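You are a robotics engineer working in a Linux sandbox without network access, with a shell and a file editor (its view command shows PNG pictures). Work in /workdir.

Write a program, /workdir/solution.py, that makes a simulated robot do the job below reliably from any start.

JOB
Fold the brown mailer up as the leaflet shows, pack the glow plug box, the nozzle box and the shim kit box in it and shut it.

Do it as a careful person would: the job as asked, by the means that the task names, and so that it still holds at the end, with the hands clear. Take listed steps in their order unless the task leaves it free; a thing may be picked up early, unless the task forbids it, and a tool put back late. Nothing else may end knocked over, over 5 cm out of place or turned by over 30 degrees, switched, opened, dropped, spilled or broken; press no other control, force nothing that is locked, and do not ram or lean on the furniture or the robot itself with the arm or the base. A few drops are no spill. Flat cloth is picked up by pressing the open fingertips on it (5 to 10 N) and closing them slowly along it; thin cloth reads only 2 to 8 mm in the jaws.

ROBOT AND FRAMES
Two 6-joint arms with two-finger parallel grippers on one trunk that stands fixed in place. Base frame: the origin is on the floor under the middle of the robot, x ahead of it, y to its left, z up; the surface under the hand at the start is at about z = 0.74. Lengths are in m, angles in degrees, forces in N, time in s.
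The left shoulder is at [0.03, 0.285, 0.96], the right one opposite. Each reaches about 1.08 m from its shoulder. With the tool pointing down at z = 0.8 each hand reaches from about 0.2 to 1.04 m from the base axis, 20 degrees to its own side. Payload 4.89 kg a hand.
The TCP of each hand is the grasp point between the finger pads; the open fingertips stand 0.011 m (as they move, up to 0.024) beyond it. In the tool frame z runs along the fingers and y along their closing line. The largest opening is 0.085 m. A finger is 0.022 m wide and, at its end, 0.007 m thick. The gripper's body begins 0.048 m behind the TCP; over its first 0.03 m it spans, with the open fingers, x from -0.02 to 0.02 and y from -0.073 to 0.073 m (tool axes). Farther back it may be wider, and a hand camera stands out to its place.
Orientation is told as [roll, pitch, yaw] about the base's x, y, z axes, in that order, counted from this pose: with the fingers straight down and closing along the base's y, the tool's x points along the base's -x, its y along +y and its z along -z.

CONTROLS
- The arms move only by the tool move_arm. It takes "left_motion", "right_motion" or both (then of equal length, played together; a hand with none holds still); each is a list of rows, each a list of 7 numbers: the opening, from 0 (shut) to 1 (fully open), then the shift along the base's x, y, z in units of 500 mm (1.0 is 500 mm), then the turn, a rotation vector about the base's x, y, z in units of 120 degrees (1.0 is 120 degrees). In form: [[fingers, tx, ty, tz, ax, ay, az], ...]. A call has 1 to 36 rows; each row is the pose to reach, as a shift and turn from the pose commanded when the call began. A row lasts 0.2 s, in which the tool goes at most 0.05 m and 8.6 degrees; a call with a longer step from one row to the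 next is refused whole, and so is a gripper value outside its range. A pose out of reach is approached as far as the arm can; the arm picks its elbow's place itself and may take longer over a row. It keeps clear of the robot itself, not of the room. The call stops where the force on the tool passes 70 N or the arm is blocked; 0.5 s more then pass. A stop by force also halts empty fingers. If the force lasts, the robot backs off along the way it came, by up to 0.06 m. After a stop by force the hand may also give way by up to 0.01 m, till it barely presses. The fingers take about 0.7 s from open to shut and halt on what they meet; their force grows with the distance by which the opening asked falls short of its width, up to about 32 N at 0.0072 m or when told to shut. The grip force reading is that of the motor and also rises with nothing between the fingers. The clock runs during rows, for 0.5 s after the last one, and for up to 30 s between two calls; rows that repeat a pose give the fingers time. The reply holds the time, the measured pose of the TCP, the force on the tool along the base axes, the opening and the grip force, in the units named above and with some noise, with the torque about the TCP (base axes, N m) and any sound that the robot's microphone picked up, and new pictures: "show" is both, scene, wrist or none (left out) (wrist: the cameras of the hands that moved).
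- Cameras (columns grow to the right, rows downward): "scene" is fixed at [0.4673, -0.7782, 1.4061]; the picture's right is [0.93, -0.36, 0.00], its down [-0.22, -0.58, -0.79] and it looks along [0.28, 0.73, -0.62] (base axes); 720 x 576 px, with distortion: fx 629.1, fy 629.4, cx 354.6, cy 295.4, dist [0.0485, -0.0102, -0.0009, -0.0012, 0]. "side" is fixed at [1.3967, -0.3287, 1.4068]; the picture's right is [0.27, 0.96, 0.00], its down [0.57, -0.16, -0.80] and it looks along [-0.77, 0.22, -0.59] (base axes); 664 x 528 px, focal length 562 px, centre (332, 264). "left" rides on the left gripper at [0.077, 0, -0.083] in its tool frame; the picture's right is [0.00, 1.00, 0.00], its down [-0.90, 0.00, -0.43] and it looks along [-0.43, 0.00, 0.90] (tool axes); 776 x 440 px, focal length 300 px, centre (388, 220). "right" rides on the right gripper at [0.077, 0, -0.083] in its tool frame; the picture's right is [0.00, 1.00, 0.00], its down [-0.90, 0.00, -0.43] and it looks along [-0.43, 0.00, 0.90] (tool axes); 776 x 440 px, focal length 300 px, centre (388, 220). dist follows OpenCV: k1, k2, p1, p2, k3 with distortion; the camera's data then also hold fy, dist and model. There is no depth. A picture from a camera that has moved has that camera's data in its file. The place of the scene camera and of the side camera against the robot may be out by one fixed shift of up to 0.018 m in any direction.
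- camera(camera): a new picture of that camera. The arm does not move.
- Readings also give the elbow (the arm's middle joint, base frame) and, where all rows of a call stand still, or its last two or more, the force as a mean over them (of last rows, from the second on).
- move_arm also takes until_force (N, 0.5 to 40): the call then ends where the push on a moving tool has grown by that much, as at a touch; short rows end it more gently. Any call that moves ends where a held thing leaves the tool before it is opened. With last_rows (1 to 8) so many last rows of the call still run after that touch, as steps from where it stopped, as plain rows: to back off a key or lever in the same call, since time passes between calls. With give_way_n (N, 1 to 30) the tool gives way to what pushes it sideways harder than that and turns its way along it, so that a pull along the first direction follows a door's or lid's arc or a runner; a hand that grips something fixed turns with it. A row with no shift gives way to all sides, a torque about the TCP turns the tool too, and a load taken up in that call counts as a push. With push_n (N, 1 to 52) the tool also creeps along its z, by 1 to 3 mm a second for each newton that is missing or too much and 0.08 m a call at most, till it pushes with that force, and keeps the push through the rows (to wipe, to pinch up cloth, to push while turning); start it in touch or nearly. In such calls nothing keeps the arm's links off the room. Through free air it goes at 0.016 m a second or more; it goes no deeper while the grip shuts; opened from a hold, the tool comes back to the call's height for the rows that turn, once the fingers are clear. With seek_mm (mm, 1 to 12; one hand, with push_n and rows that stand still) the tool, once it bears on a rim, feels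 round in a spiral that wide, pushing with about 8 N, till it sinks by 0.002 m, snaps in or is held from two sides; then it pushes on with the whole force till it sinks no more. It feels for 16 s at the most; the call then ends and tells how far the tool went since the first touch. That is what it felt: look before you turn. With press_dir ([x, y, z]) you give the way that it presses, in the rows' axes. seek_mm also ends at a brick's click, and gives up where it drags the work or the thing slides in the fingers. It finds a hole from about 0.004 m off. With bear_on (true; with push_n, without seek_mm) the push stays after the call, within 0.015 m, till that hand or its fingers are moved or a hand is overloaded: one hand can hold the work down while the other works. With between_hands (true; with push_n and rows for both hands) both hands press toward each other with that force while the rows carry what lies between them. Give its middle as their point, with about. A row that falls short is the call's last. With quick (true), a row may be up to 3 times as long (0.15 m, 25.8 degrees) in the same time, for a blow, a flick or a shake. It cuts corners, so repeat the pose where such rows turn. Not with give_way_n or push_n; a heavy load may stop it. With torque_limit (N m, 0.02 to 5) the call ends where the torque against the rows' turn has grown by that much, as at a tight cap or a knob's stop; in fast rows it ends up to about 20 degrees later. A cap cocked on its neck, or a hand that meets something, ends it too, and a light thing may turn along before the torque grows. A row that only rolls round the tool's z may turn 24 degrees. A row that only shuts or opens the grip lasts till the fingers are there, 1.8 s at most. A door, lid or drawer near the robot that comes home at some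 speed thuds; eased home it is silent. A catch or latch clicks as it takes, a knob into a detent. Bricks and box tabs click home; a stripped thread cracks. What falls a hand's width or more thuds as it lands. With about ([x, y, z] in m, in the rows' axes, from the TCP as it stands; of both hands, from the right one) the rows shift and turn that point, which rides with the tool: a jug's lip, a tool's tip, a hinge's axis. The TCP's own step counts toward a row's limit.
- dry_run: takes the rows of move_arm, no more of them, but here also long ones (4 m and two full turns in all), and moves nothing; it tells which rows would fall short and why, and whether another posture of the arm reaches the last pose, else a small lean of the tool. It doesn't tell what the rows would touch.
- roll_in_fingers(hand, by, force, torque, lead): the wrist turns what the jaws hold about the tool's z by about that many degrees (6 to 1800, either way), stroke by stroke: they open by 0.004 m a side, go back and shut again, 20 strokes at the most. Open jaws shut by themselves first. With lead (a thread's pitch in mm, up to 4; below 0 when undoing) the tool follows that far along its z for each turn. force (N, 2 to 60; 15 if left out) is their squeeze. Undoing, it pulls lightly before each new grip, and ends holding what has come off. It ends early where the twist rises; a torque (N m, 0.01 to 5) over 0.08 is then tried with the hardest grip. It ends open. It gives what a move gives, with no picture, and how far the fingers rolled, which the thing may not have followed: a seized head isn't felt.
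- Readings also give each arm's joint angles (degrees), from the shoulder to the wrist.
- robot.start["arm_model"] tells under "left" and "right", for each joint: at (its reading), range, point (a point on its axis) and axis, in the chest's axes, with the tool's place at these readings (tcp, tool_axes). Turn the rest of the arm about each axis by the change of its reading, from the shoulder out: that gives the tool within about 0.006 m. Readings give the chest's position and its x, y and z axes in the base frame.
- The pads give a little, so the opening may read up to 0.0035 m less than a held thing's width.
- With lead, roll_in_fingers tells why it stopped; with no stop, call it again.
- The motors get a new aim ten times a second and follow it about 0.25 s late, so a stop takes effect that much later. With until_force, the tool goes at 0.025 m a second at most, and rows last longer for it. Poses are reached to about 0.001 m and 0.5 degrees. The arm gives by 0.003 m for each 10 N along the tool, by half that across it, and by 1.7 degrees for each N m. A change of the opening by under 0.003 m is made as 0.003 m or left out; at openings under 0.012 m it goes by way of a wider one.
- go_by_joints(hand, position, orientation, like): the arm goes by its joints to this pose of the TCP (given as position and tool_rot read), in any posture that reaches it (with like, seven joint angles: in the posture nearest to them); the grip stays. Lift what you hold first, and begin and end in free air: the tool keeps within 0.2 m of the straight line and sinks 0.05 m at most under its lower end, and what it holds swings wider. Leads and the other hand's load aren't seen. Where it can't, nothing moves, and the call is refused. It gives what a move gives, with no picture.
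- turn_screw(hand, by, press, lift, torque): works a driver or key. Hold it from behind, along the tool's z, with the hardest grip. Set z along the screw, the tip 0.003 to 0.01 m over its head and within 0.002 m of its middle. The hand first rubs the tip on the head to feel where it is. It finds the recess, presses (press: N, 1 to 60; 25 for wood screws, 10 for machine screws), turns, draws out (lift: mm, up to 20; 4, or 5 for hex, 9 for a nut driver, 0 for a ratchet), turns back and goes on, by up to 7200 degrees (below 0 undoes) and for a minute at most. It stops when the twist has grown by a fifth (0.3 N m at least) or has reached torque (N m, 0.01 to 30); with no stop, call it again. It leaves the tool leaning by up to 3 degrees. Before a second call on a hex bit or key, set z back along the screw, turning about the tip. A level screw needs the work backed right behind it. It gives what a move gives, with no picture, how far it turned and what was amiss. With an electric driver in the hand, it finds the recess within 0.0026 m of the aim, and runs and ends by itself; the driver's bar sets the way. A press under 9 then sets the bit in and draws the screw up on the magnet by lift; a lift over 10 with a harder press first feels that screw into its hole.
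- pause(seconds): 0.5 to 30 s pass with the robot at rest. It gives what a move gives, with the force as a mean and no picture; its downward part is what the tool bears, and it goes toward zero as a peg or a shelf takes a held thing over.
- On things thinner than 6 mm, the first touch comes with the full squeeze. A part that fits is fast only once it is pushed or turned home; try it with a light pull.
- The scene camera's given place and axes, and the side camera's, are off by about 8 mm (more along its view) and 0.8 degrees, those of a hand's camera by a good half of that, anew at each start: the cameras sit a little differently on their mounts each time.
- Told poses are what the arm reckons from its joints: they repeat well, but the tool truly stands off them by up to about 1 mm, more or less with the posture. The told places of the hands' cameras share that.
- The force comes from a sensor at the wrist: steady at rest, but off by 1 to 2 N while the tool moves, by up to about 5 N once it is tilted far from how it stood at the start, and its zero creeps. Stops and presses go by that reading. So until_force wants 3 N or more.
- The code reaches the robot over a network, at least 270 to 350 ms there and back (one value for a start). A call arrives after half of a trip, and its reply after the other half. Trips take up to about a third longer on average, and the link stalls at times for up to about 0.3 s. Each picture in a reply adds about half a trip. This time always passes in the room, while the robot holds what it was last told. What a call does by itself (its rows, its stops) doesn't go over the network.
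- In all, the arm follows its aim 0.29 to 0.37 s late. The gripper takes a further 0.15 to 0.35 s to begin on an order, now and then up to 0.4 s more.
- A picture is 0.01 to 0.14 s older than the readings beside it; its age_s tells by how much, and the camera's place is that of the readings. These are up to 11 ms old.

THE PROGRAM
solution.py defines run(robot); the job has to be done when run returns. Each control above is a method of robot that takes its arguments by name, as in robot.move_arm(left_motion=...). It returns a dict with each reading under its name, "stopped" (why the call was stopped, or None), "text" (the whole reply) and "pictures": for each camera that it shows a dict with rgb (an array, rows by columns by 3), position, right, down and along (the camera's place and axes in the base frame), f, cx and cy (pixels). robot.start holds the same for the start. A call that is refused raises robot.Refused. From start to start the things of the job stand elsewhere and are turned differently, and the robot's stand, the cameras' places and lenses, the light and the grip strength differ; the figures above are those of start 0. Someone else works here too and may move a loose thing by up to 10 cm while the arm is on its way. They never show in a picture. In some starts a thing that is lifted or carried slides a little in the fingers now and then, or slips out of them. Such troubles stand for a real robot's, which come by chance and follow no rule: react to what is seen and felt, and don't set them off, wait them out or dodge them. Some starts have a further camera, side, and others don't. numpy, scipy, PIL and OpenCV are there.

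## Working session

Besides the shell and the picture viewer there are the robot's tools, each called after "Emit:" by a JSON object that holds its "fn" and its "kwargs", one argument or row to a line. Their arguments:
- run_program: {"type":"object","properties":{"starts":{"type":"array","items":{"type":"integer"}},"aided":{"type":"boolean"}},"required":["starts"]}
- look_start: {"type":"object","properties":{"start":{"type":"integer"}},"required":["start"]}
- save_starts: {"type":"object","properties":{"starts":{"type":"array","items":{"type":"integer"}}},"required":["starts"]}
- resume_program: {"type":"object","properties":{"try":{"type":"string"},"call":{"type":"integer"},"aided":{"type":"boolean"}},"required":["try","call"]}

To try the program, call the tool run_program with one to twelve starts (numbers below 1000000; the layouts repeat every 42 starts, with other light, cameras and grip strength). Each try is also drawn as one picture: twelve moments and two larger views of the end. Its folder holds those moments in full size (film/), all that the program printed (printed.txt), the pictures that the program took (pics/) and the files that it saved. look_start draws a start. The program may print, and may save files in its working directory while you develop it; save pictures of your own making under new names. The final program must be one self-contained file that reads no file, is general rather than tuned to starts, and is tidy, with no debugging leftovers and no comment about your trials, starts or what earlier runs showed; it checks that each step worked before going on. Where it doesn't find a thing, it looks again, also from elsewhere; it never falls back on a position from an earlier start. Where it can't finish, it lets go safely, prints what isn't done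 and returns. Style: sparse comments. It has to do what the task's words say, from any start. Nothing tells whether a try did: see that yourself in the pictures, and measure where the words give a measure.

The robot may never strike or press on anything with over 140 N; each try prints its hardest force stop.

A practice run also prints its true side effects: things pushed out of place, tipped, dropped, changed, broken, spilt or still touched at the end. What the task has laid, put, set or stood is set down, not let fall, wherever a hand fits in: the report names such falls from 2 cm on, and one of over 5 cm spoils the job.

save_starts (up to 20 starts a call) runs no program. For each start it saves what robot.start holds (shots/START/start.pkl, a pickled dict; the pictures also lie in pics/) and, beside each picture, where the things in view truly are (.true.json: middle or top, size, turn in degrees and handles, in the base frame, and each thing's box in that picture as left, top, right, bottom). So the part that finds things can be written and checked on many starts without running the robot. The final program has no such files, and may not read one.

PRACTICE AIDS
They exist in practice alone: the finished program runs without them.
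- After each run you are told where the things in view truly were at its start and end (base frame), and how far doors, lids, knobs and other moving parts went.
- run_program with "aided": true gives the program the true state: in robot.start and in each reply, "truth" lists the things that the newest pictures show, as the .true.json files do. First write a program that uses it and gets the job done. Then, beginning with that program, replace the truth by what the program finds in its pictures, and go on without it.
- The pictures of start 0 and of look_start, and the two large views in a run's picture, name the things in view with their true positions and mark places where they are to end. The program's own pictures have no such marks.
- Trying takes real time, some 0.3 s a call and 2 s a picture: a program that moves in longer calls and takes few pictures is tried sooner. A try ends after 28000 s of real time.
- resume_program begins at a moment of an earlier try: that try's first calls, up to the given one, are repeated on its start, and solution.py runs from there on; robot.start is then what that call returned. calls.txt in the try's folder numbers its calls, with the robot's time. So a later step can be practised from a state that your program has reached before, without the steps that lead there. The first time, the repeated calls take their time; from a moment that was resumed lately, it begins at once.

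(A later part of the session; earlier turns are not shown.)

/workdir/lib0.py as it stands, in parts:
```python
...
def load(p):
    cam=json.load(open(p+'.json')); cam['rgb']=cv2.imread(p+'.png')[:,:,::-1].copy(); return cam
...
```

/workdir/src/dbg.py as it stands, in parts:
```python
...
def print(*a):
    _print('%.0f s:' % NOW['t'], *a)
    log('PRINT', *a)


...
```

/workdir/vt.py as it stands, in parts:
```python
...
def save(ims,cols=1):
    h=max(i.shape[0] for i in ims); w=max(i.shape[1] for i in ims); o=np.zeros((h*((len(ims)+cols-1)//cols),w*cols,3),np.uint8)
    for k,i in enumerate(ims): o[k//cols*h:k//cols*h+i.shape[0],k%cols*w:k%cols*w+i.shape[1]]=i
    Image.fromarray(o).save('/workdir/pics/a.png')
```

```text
truly, at the start (base frame, m): brown mailer middle [0.747, 0.02, 0.741], turned 164.0 degrees; glow plug box middle [0.736, 0.332, 0.748], turned -178.0 degrees; brown mailer inside top [0.745, 0.016, 0.743], turned 164.0 degrees; nozzle box middle [0.579, -0.292, 0.748], turned 177.0 degrees; shim kit box middle [0.814, -0.304, 0.748], turned 27.0 degrees; brown mailer tuck flap middle [0.671, -0.242, 0.741], turned to -0.0 degrees (shut 90.0, open 0.0); brown mailer right front ear middle [0.656, 0.141, 0.741], turned to -0.0 degrees (shut 90.0, open 0.0); brown mailer lid middle [0.696, -0.158, 0.741], turned to -0.0 degrees (shut 90.0, open 0.0); brown mailer right lid wing middle [0.586, -0.126, 0.741], turned to 0.0 degrees (shut 90.0, open 0.0); brown mailer front wall middle [0.772, 0.109, 0.741], turned to 0.0 degrees (shut 90.0, open 0.0); brown mailer right wall top middle [0.579, 0.068, 0.741], turned to 0.0 degrees (shut 90.0, open 0.0); brown mailer right outer wall middle [0.617, 0.057, 0.741], turned to -0.0 degrees (shut 90.0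, open 0.0); brown mailer right inner wall middle [0.541, 0.079, 0.741], turned to 0.0 degrees (shut 90.0, open 0.0); brown mailer left lid wing middle [0.805, -0.189, 0.741], turned to 0.0 degrees (shut 90.0, open 0.0); brown mailer back wall middle [0.721, -0.07, 0.741], turned to -0.0 degrees (shut 90.0, open 0.0); brown mailer right back ear middle [0.606, -0.035, 0.741], turned to 0.0 degrees (shut 90.0, open 0.0)
truly, at the end (base frame, m): brown mailer middle [0.619, 0.121, 0.741], turned -94.0 degrees; nozzle box middle [0.623, 0.121, 0.767], turned 177.0 degrees; shim kit box middle [0.623, 0.121, 0.751], turned -3.0 degrees; brown mailer right wall top middle [0.613, 0.026, 0.814], turned to 91.7 degrees (shut 90.0, open 0.0); brown mailer left wall top middle [0.625, 0.216, 0.814], turned to 94.5 degrees (shut 90.0, open 0.0); brown mailer lid middle [0.619, 0.121, 0.812], turned to 91.4 degrees (shut 90.0, open 0.0); brown mailer right lid wing middle [0.616, 0.035, 0.785], turned to 93.1 degrees (shut 90.0, open 0.0); brown mailer right front ear middle [0.582, 0.028, 0.777], turned to 89.5 degrees (shut 90.0, open 0.0); brown mailer left lid wing middle [0.626, 0.207, 0.785], turned to 91.4 degrees (shut 90.0, open 0.0); brown mailer left front ear middle [0.593, 0.218, 0.777], turned to 89.5 degrees (shut 90.0, open 0.0); brown mailer right outer wall middle [0.613, 0.023, 0.778], turned to 89.6 degrees (shut 90.0, open 0.0); brown mailer right inner wall middle [0.613, 0.03, 0.778], turned to 87.8 degrees (shut 90.0, open 0.0); brown mailer left outer wall middle [0.625, 0.219, 0.778], turned to 89.7 degrees (shut 90.0, open 0.0); brown mailer left inner wall middle [0.625, 0.212, 0.778], turned to 84.9 degrees (shut 90.0, open 0.0); brown mailer left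 back ear middle [0.656, 0.214, 0.776], turned to 89.5 degrees (shut 90.0, open 0.0); brown mailer front wall middle [0.562, 0.124, 0.778], turned to 89.3 degrees (shut 90.0, open 0.0)
truly, parts that move: brown mailer tuck flap turns from 90 (shut) to 0 (open) degrees: -0 at the start, -0 to 117.3 on the way, 88.3 at the end; brown mailer right front ear turns from 90 (shut) to 0 (open) degrees: -0 at the start, -63 to 160.4 on the way, 89.5 at the end; brown mailer lid turns from 90 (shut) to 0 (open) degrees: -0 at the start, -18.5 to 91.4 on the way, 91.4 at the end; brown mailer right lid wing turns from 90 (shut) to 0 (open) degrees: 0 at the start, 0 to 168.1 on the way, 93.1 at the end; brown mailer front wall turns from 90 (shut) to 0 (open) degrees: 0 at the start, 0 to 156.8 on the way, 89.3 at the end; brown mailer right wall top turns from 90 (shut) to 0 (open) degrees: 0 at the start, -0.6 to 98.2 on the way, 91.7 at the end; brown mailer right outer wall turns from 90 (shut) to 0 (open) degrees: -0 at the start, -0 to 90.3 on the way, 89.6 at the end; brown mailer right inner wall turns from 90 (shut) to 0 (open) degrees: 0 at the start, 0 to 109.2 on the way, 87.8 at the end
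Interrupted: stopped in row 3 (right hand): the held thing left the tool; the commanded pose is now the measured one
The mailer is folded, packed and shut.

start 126: the program ran to its end; ended at 949 s after 394 calls; force stops 0; side effects: none; picture: runs/047_start126/film.png
truly, at the start (base frame, m): brown mailer middle [0.674, 0.049, 0.741], turned -77.0 degrees; glow plug box middle [0.748, 0.283, 0.748], turned -152.0 degrees; brown mailer inside top [0.677, 0.05, 0.743], turned -77.0 degrees; nozzle box middle [0.62, -0.288, 0.748], turned -124.0 degrees; shim kit box middle [0.721, -0.308, 0.748], turned -91.0 degrees; brown mailer left front ear middle [0.558, 0.147, 0.741], turned to -0.0 degrees (shut 90.0, open 0.0); brown mailer left wall top middle [0.636, 0.22, 0.741], turned to 0.0 degrees (shut 90.0, open 0.0); brown mailer left inner wall middle [0.627, 0.258, 0.741], turned to 0.0 degrees (shut 90.0, open 0.0); brown mailer left outer wall middle [0.644, 0.181, 0.741], turned to -0.0 degrees (shut 90.0, open 0.0); brown mailer right inner wall middle [0.72, -0.16, 0.741], turned to 0.0 degrees (shut 90.0, open 0.0); brown mailer right front ear middle [0.61, -0.088, 0.741], turned to -0.0 degrees (shut 90.0, open 0.0); brown mailer right wall top middle [0.711, -0.122, 0.741], turned to 0.0 degrees (shut 90.0, open 0.0); brown mailer right outer wall middle [0.703, -0.083, 0.741], turned to -0.0 degrees (shut 90.0, open 0.0); brown mailer left back ear middle [0.737, 0.186, 0.741], turned to 0.0 degrees (shut 90.0, open 0.0); brown mailer front wall middle [0.583, 0.029, 0.741], turned to -0.0 degrees (shut 90.0, open 0.0); brown mailer right back ear middle [0.789, -0.048, 0.741], turned to 0.0 degrees (shut 90.0, open 0.0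)
truly, at the end (base frame, m): brown mailer middle [0.624, 0.112, 0.741], turned -88.0 degrees; glow plug box middle [0.618, 0.113, 0.784], turned 92.0 degrees; nozzle box middle [0.628, 0.112, 0.751], turned -178.0 degrees; brown mailer left wall top middle [0.621, 0.207, 0.814], turned to 94.6 degrees (shut 90.0, open 0.0); brown mailer right wall top middle [0.627, 0.017, 0.814], turned to 91.4 degrees (shut 90.0, open 0.0); brown mailer lid middle [0.624, 0.112, 0.812], turned to 91.4 degrees (shut 90.0, open 0.0); brown mailer left lid wing middle [0.623, 0.198, 0.785], turned to 93.0 degrees (shut 90.0, open 0.0); brown mailer left front ear middle [0.589, 0.206, 0.777], turned to 89.5 degrees (shut 90.0, open 0.0); brown mailer right lid wing middle [0.629, 0.025, 0.785], turned to 90.2 degrees (shut 90.0, open 0.0); brown mailer right front ear middle [0.595, 0.016, 0.777], turned to 89.5 degrees (shut 90.0, open 0.0); brown mailer left outer wall middle [0.621, 0.211, 0.778], turned to 89.7 degrees (shut 90.0, open 0.0); brown mailer left inner wall middle [0.621, 0.204, 0.778], turned to 84.9 degrees (shut 90.0, open 0.0); brown mailer right outer wall middle [0.627, 0.014, 0.778], turned to 89.6 degrees (shut 90.0, open 0.0); brown mailer right inner wall middle [0.627, 0.021, 0.778], turned to 88.0 degrees (shut 90.0, open 0.0); brown mailer left back ear middle [0.652, 0.208, 0.776], turned to 89.5 degrees (shut 90.0, open 0.0); brown mailer front wall middle [0.567, 0.11, 0.778], turned to 89.3 degrees (shut 90.0, open 0.0)
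truly, parts that move: brown mailer left front ear turns from 90 (shut) to 0 (open) degrees: -0 at the start, -58.9 to 160.6 on the way, 89.5 at the end; brown mailer left wall top turns from 90 (shut) to 0 (open) degrees: 0 at the start, 0 to 98.7 on the way, 94.6 at the end; brown mailer left inner wall turns from 90 (shut) to 0 (open) degrees: 0 at the start, 0 to 100.2 on the way, 84.9 at the end; brown mailer left outer wall turns from 90 (shut) to 0 (open) degrees: -0 at the start, -0 to 90 on the way, 89.7 at the end; brown mailer right inner wall turns from 90 (shut) to 0 (open) degrees: 0 at the start, 0 to 109.3 on the way, 88 at the end; brown mailer right front ear turns from 90 (shut) to 0 (open) degrees: -0 at the start, -58.9 to 160.5 on the way, 89.5 at the end; brown mailer right wall top turns from 90 (shut) to 0 (open) degrees: 0 at the start, -0.6 to 94.8 on the way, 91.4 at the end; brown mailer right outer wall turns from 90 (shut) to 0 (open) degrees: -0 at the start, -0 to 90.3 on the way, 89.6 at the end
The mailer is folded, packed and shut.

start 127: the program ran to its end; ended at 997 s after 409 calls; force stops 0; side effects: none; picture: runs/047_start127/film.png
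truly, at the start (base frame, m): brown mailer middle [0.641, 0.029, 0.741], turned -103.0 degrees; glow plug box middle [0.725, 0.349, 0.748], turned -8.0 degrees; brown mailer inside top [0.645, 0.028, 0.743], turned -103.0 degrees; nozzle box middle [0.701, -0.375, 0.748], turned -156.0 degrees; shim kit box middle [0.72, -0.28, 0.748], turned -165.0 degrees; brown mailer right inner wall middle [0.592, -0.179, 0.741], turned to 0.0 degrees (shut 90.0, open 0.0); brown mailer left front ear middle [0.58, 0.167, 0.741], turned to -0.0 degrees (shut 90.0, open 0.0); brown mailer left inner wall middle [0.691, 0.238, 0.741], turned to 0.0 degrees (shut 90.0, open 0.0); brown mailer left wall top middle [0.682, 0.2, 0.741], turned to 0.0 degrees (shut 90.0, open 0.0); brown mailer right wall top middle [0.601, -0.141, 0.741], turned to 0.0 degrees (shut 90.0, open 0.0); brown mailer left outer wall middle [0.673, 0.161, 0.741], turned to -0.0 degrees (shut 90.0, open 0.0); brown mailer right outer wall middle [0.61, -0.102, 0.741], turned to -0.0 degrees (shut 90.0, open 0.0); brown mailer right back ear middle [0.703, -0.109, 0.741], turned to 0.0 degrees (shut 90.0, open 0.0); brown mailer front wall middle [0.551, 0.051, 0.741], turned to 0.0 degrees (shut 90.0, open 0.0); brown mailer right lid wing middle [0.794, -0.124, 0.741], turned to 0.0 degrees (shut 90.0, open 0.0); brown mailer left back ear middle [0.758, 0.125, 0.741], turned to 0.0 degrees (shut 90.0, open 0.0)
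truly, at the end (base frame, m): brown mailer middle [0.626, 0.113, 0.741], turned -92.0 degrees; glow plug box middle [0.619, 0.124, 0.784], turned -91.0 degrees; brown mailer inside top [0.63, 0.113, 0.743], turned -92.0 degrees; nozzle box middle [0.629, 0.114, 0.767], turned 178.0 degrees; shim kit box middle [0.63, 0.114, 0.751], turned 178.0 degrees; brown mailer right wall top middle [0.623, 0.018, 0.814], turned to 91.7 degrees (shut 90.0, open 0.0); brown mailer left wall top middle [0.629, 0.208, 0.814], turned to 90.9 degrees (shut 90.0, open 0.0); brown mailer lid middle [0.626, 0.113, 0.812], turned to 91.4 degrees (shut 90.0, open 0.0); brown mailer right lid wing middle [0.626, 0.026, 0.785], turned to 90.1 degrees (shut 90.0, open 0.0); brown mailer right front ear middle [0.592, 0.019, 0.777], turned to 89.5 degrees (shut 90.0, open 0.0); brown mailer left front ear middle [0.597, 0.209, 0.777], turned to 89.5 degrees (shut 90.0, open 0.0); brown mailer left lid wing middle [0.63, 0.2, 0.785], turned to 90.3 degrees (shut 90.0, open 0.0); brown mailer right outer wall middle [0.623, 0.015, 0.778], turned to 89.6 degrees (shut 90.0, open 0.0); brown mailer right inner wall middle [0.624, 0.022, 0.778], turned to 87.8 degrees (shut 90.0, open 0.0); brown mailer left outer wall middle [0.629, 0.212, 0.778], turned to 89.6 degrees (shut 90.0, open 0.0); brown mailer left inner wall middle [0.629, 0.205, 0.778], turned to 88.5 degrees (shut 90.0, open 0.0)
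truly, parts that move: brown mailer right inner wall turns from 90 (shut) to 0 (open) degrees: 0 at the start, 0 to 109.8 on the way, 87.8 at the end; brown mailer left front ear turns from 90 (shut) to 0 (open) degrees: -0 at the start, -59.9 to 160.6 on the way, 89.5 at the end; brown mailer left inner wall turns from 90 (shut) to 0 (open) degrees: 0 at the start, 0 to 109.3 on the way, 88.5 at the end; brown mailer left wall top turns from 90 (shut) to 0 (open) degrees: 0 at the start, 0 to 98.3 on the way, 90.9 at the end; brown mailer right wall top turns from 90 (shut) to 0 (open) degrees: 0 at the start, -0.6 to 97.4 on the way, 91.7 at the end; brown mailer left outer wall turns from 90 (shut) to 0 (open) degrees: -0 at the start, -0 to 90.3 on the way, 89.6 at the end; brown mailer right outer wall turns from 90 (shut) to 0 (open) degrees: -0 at the start, -0 to 90.3 on the way, 89.6 at the end; brown mailer right back ear turns from 90 (shut) to 0 (open) degrees: 0 at the start, -44.6 to 156 on the way, 89.5 at the end
The mailer is folded, packed and shut.

start 129: the program ran to its end; ended at 950 s after 399 calls; force stops 0; side effects: none; picture: runs/047_start129/film.png
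truly, at the start (base frame, m): brown mailer middle [0.586, -0.039, 0.741], turned -71.0 degrees; glow plug box middle [0.792, 0.392, 0.748], turned -66.0 degrees; brown mailer inside top [0.59, -0.038, 0.743], turned -71.0 degrees; nozzle box middle [0.701, -0.332, 0.748], turned -131.0 degrees; shim kit box middle [0.782, -0.207, 0.748], turned 47.0 degrees; brown mailer left inner wall middle [0.516, 0.163, 0.741], turned to 0.0 degrees (shut 90.0, open 0.0); brown mailer left wall top middle [0.529, 0.126, 0.741], turned to 0.0 degrees (shut 90.0, open 0.0); brown mailer left outer wall middle [0.542, 0.089, 0.741], turned to -0.0 degrees (shut 90.0, open 0.0); brown mailer left back ear middle [0.633, 0.104, 0.741], turned to 0.0 degrees (shut 90.0, open 0.0); brown mailer right front ear middle [0.539, -0.182, 0.741], turned to -0.0 degrees (shut 90.0, open 0.0); brown mailer left front ear middle [0.46, 0.045, 0.741], turned to -0.0 degrees (shut 90.0, open 0.0); brown mailer right inner wall middle [0.656, -0.241, 0.741], turned to 0.0 degrees (shut 90.0, open 0.0); brown mailer right wall top middle [0.643, -0.204, 0.741], turned to 0.0 degrees (shut 90.0, open 0.0); brown mailer right outer wall middle [0.63, -0.167, 0.741], turned to -0.0 degrees (shut 90.0, open 0.0); brown mailer left lid wing middle [0.723, 0.129, 0.741], turned to 0.0 degrees (shut 90.0, open 0.0); brown mailer back wall middle [0.674, -0.009, 0.741], turned to -0.0 degrees (shut 90.0, open 0.0)
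truly, at the end (base frame, m): brown mailer middle [0.615, 0.109, 0.741], turned -89.0 degrees; glow plug box middle [0.608, 0.11, 0.784], turned -89.0 degrees; brown mailer inside top [0.619, 0.109, 0.743], turned -89.0 degrees; nozzle box middle [0.619, 0.109, 0.767], turned -179.0 degrees; shim kit box middle [0.62, 0.109, 0.751], turned 1.0 degrees; brown mailer right wall top middle [0.617, 0.014, 0.814], turned to 91.4 degrees (shut 90.0, open 0.0); brown mailer left wall top middle [0.613, 0.205, 0.814], turned to 94.4 degrees (shut 90.0, open 0.0); brown mailer lid middle [0.615, 0.109, 0.812], turned to 91.4 degrees (shut 90.0, open 0.0); brown mailer right lid wing middle [0.619, 0.022, 0.785], turned to 89.2 degrees (shut 90.0, open 0.0); brown mailer right front ear middle [0.585, 0.014, 0.777], turned to 89.5 degrees (shut 90.0, open 0.0); brown mailer left lid wing middle [0.615, 0.196, 0.785], turned to 90.5 degrees (shut 90.0, open 0.0); brown mailer left front ear middle [0.581, 0.204, 0.777], turned to 89.5 degrees (shut 90.0, open 0.0); brown mailer right outer wall middle [0.617, 0.011, 0.778], turned to 89.6 degrees (shut 90.0, open 0.0); brown mailer right inner wall middle [0.617, 0.018, 0.778], turned to 88.0 degrees (shut 90.0, open 0.0); brown mailer left outer wall middle [0.613, 0.208, 0.778], turned to 89.7 degrees (shut 90.0, open 0.0); brown mailer left inner wall middle [0.613, 0.201, 0.778], turned to 85.0 degrees (shut 90.0, open 0.0)
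truly, parts that move: brown mailer left inner wall turns from 90 (shut) to 0 (open) degrees: 0 at the start, 0 to 109.8 on the way, 85 at the end; brown mailer left wall top turns from 90 (shut) to 0 (open) degrees: 0 at the start, 0 to 99.4 on the way, 94.4 at the end; brown mailer left outer wall turns from 90 (shut) to 0 (open) degrees: -0 at the start, -0 to 90.3 on the way, 89.7 at the end; brown mailer left back ear turns from 90 (shut) to 0 (open) degrees: 0 at the start, -45.9 to 160.7 on the way, 89.5 at the end; brown mailer right front ear turns from 90 (shut) to 0 (open) degrees: -0 at the start, -58.2 to 158 on the way, 89.5 at the end; brown mailer left front ear turns from 90 (shut) to 0 (open) degrees: -0 at the start, -58.2 to 162.8 on the way, 89.5 at the end; brown mailer right inner wall turns from 90 (shut) to 0 (open) degrees: 0 at the start, 0 to 109.6 on the way, 88 at the end; brown mailer right wall top turns from 90 (shut) to 0 (open) degrees: 0 at the start, -0.6 to 96.8 on the way, 91.4 at the end
The mailer is folded, packed and shut.
```

```bash
cd /workdir && md5sum solution.py && python3 - <<'E'
import glob,json,numpy as np
from PIL import Image,ImageDraw
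sheet=Image.new('RGB',(4*330,3*230))
for r,n in enumerate((120,124,126)):
    fs=sorted(glob.glob(f'runs/047_start{n}/pics/*_left.json')+glob.glob(f'runs/047_start{n}/pics/*_right.json'))
    P=[np.array(json.load(open(f))['position']) for f in fs]
    pairs=[i for i in range(1,len(fs)) if np.linalg.norm(P[i]-P[-1])<0.01 and np.linalg.norm(P[i-1]-P[-2])<0.01]
    print(n,len(fs),pairs[-9:])
    keep=[i for k,i in enumerate(pairs)]
    for c,i in enumerate([keep[-6],keep[-5],keep[-4],keep[-1]]):
        im=Image.open(fs[i][:-5]+'.png').convert('RGB').crop((243,25,533,227)).resize((330,230))
        ImageDraw.Draw(im).text((4,4),f'{n} #{i}',fill=(255,0,0)); sheet.paste(im,(c*330,r*230))
sheet.save('pics/final_check.png')
E
```

```text
97ef1a0134f29d61455a550bc9f456ed  solution.py
120 78 [34, 38, 41, 51, 59, 67, 70, 73, 77]
124 84 [42, 46, 49, 57, 65, 73, 76, 79, 83]
126 70 [28, 32, 35, 43, 51, 59, 62, 65, 69]
```

View /workdir/pics/final_check.png

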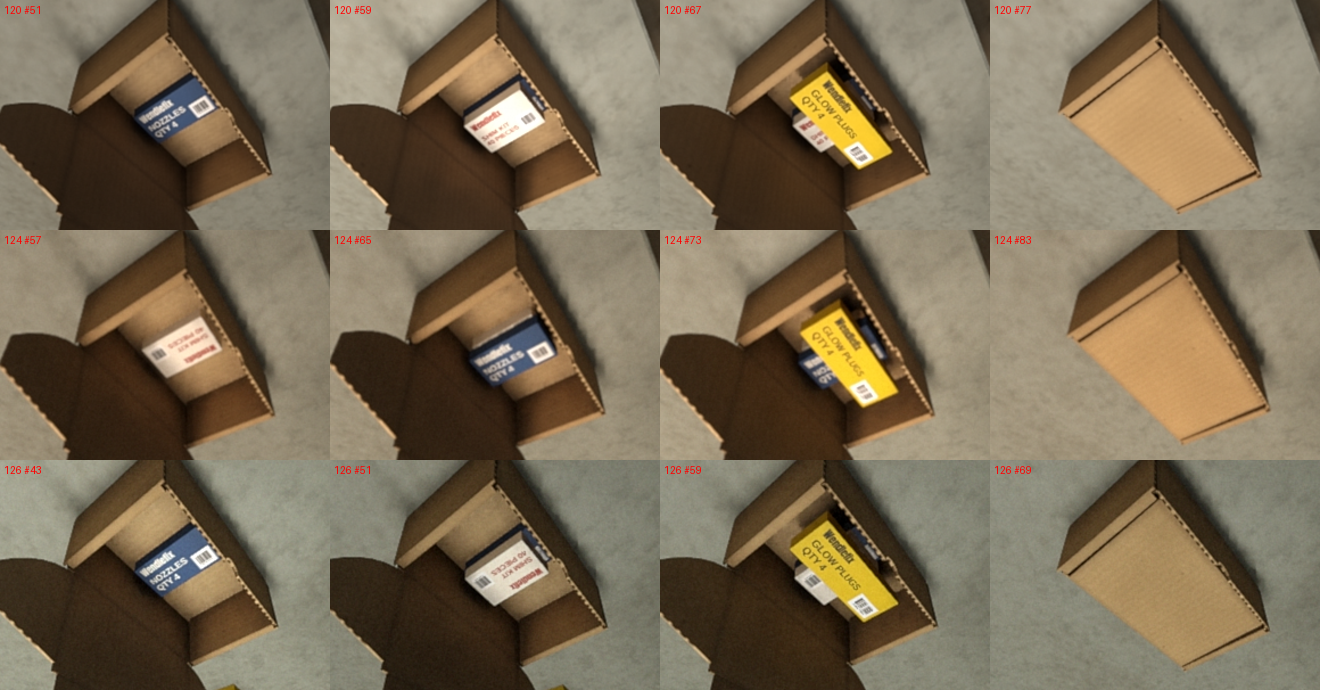

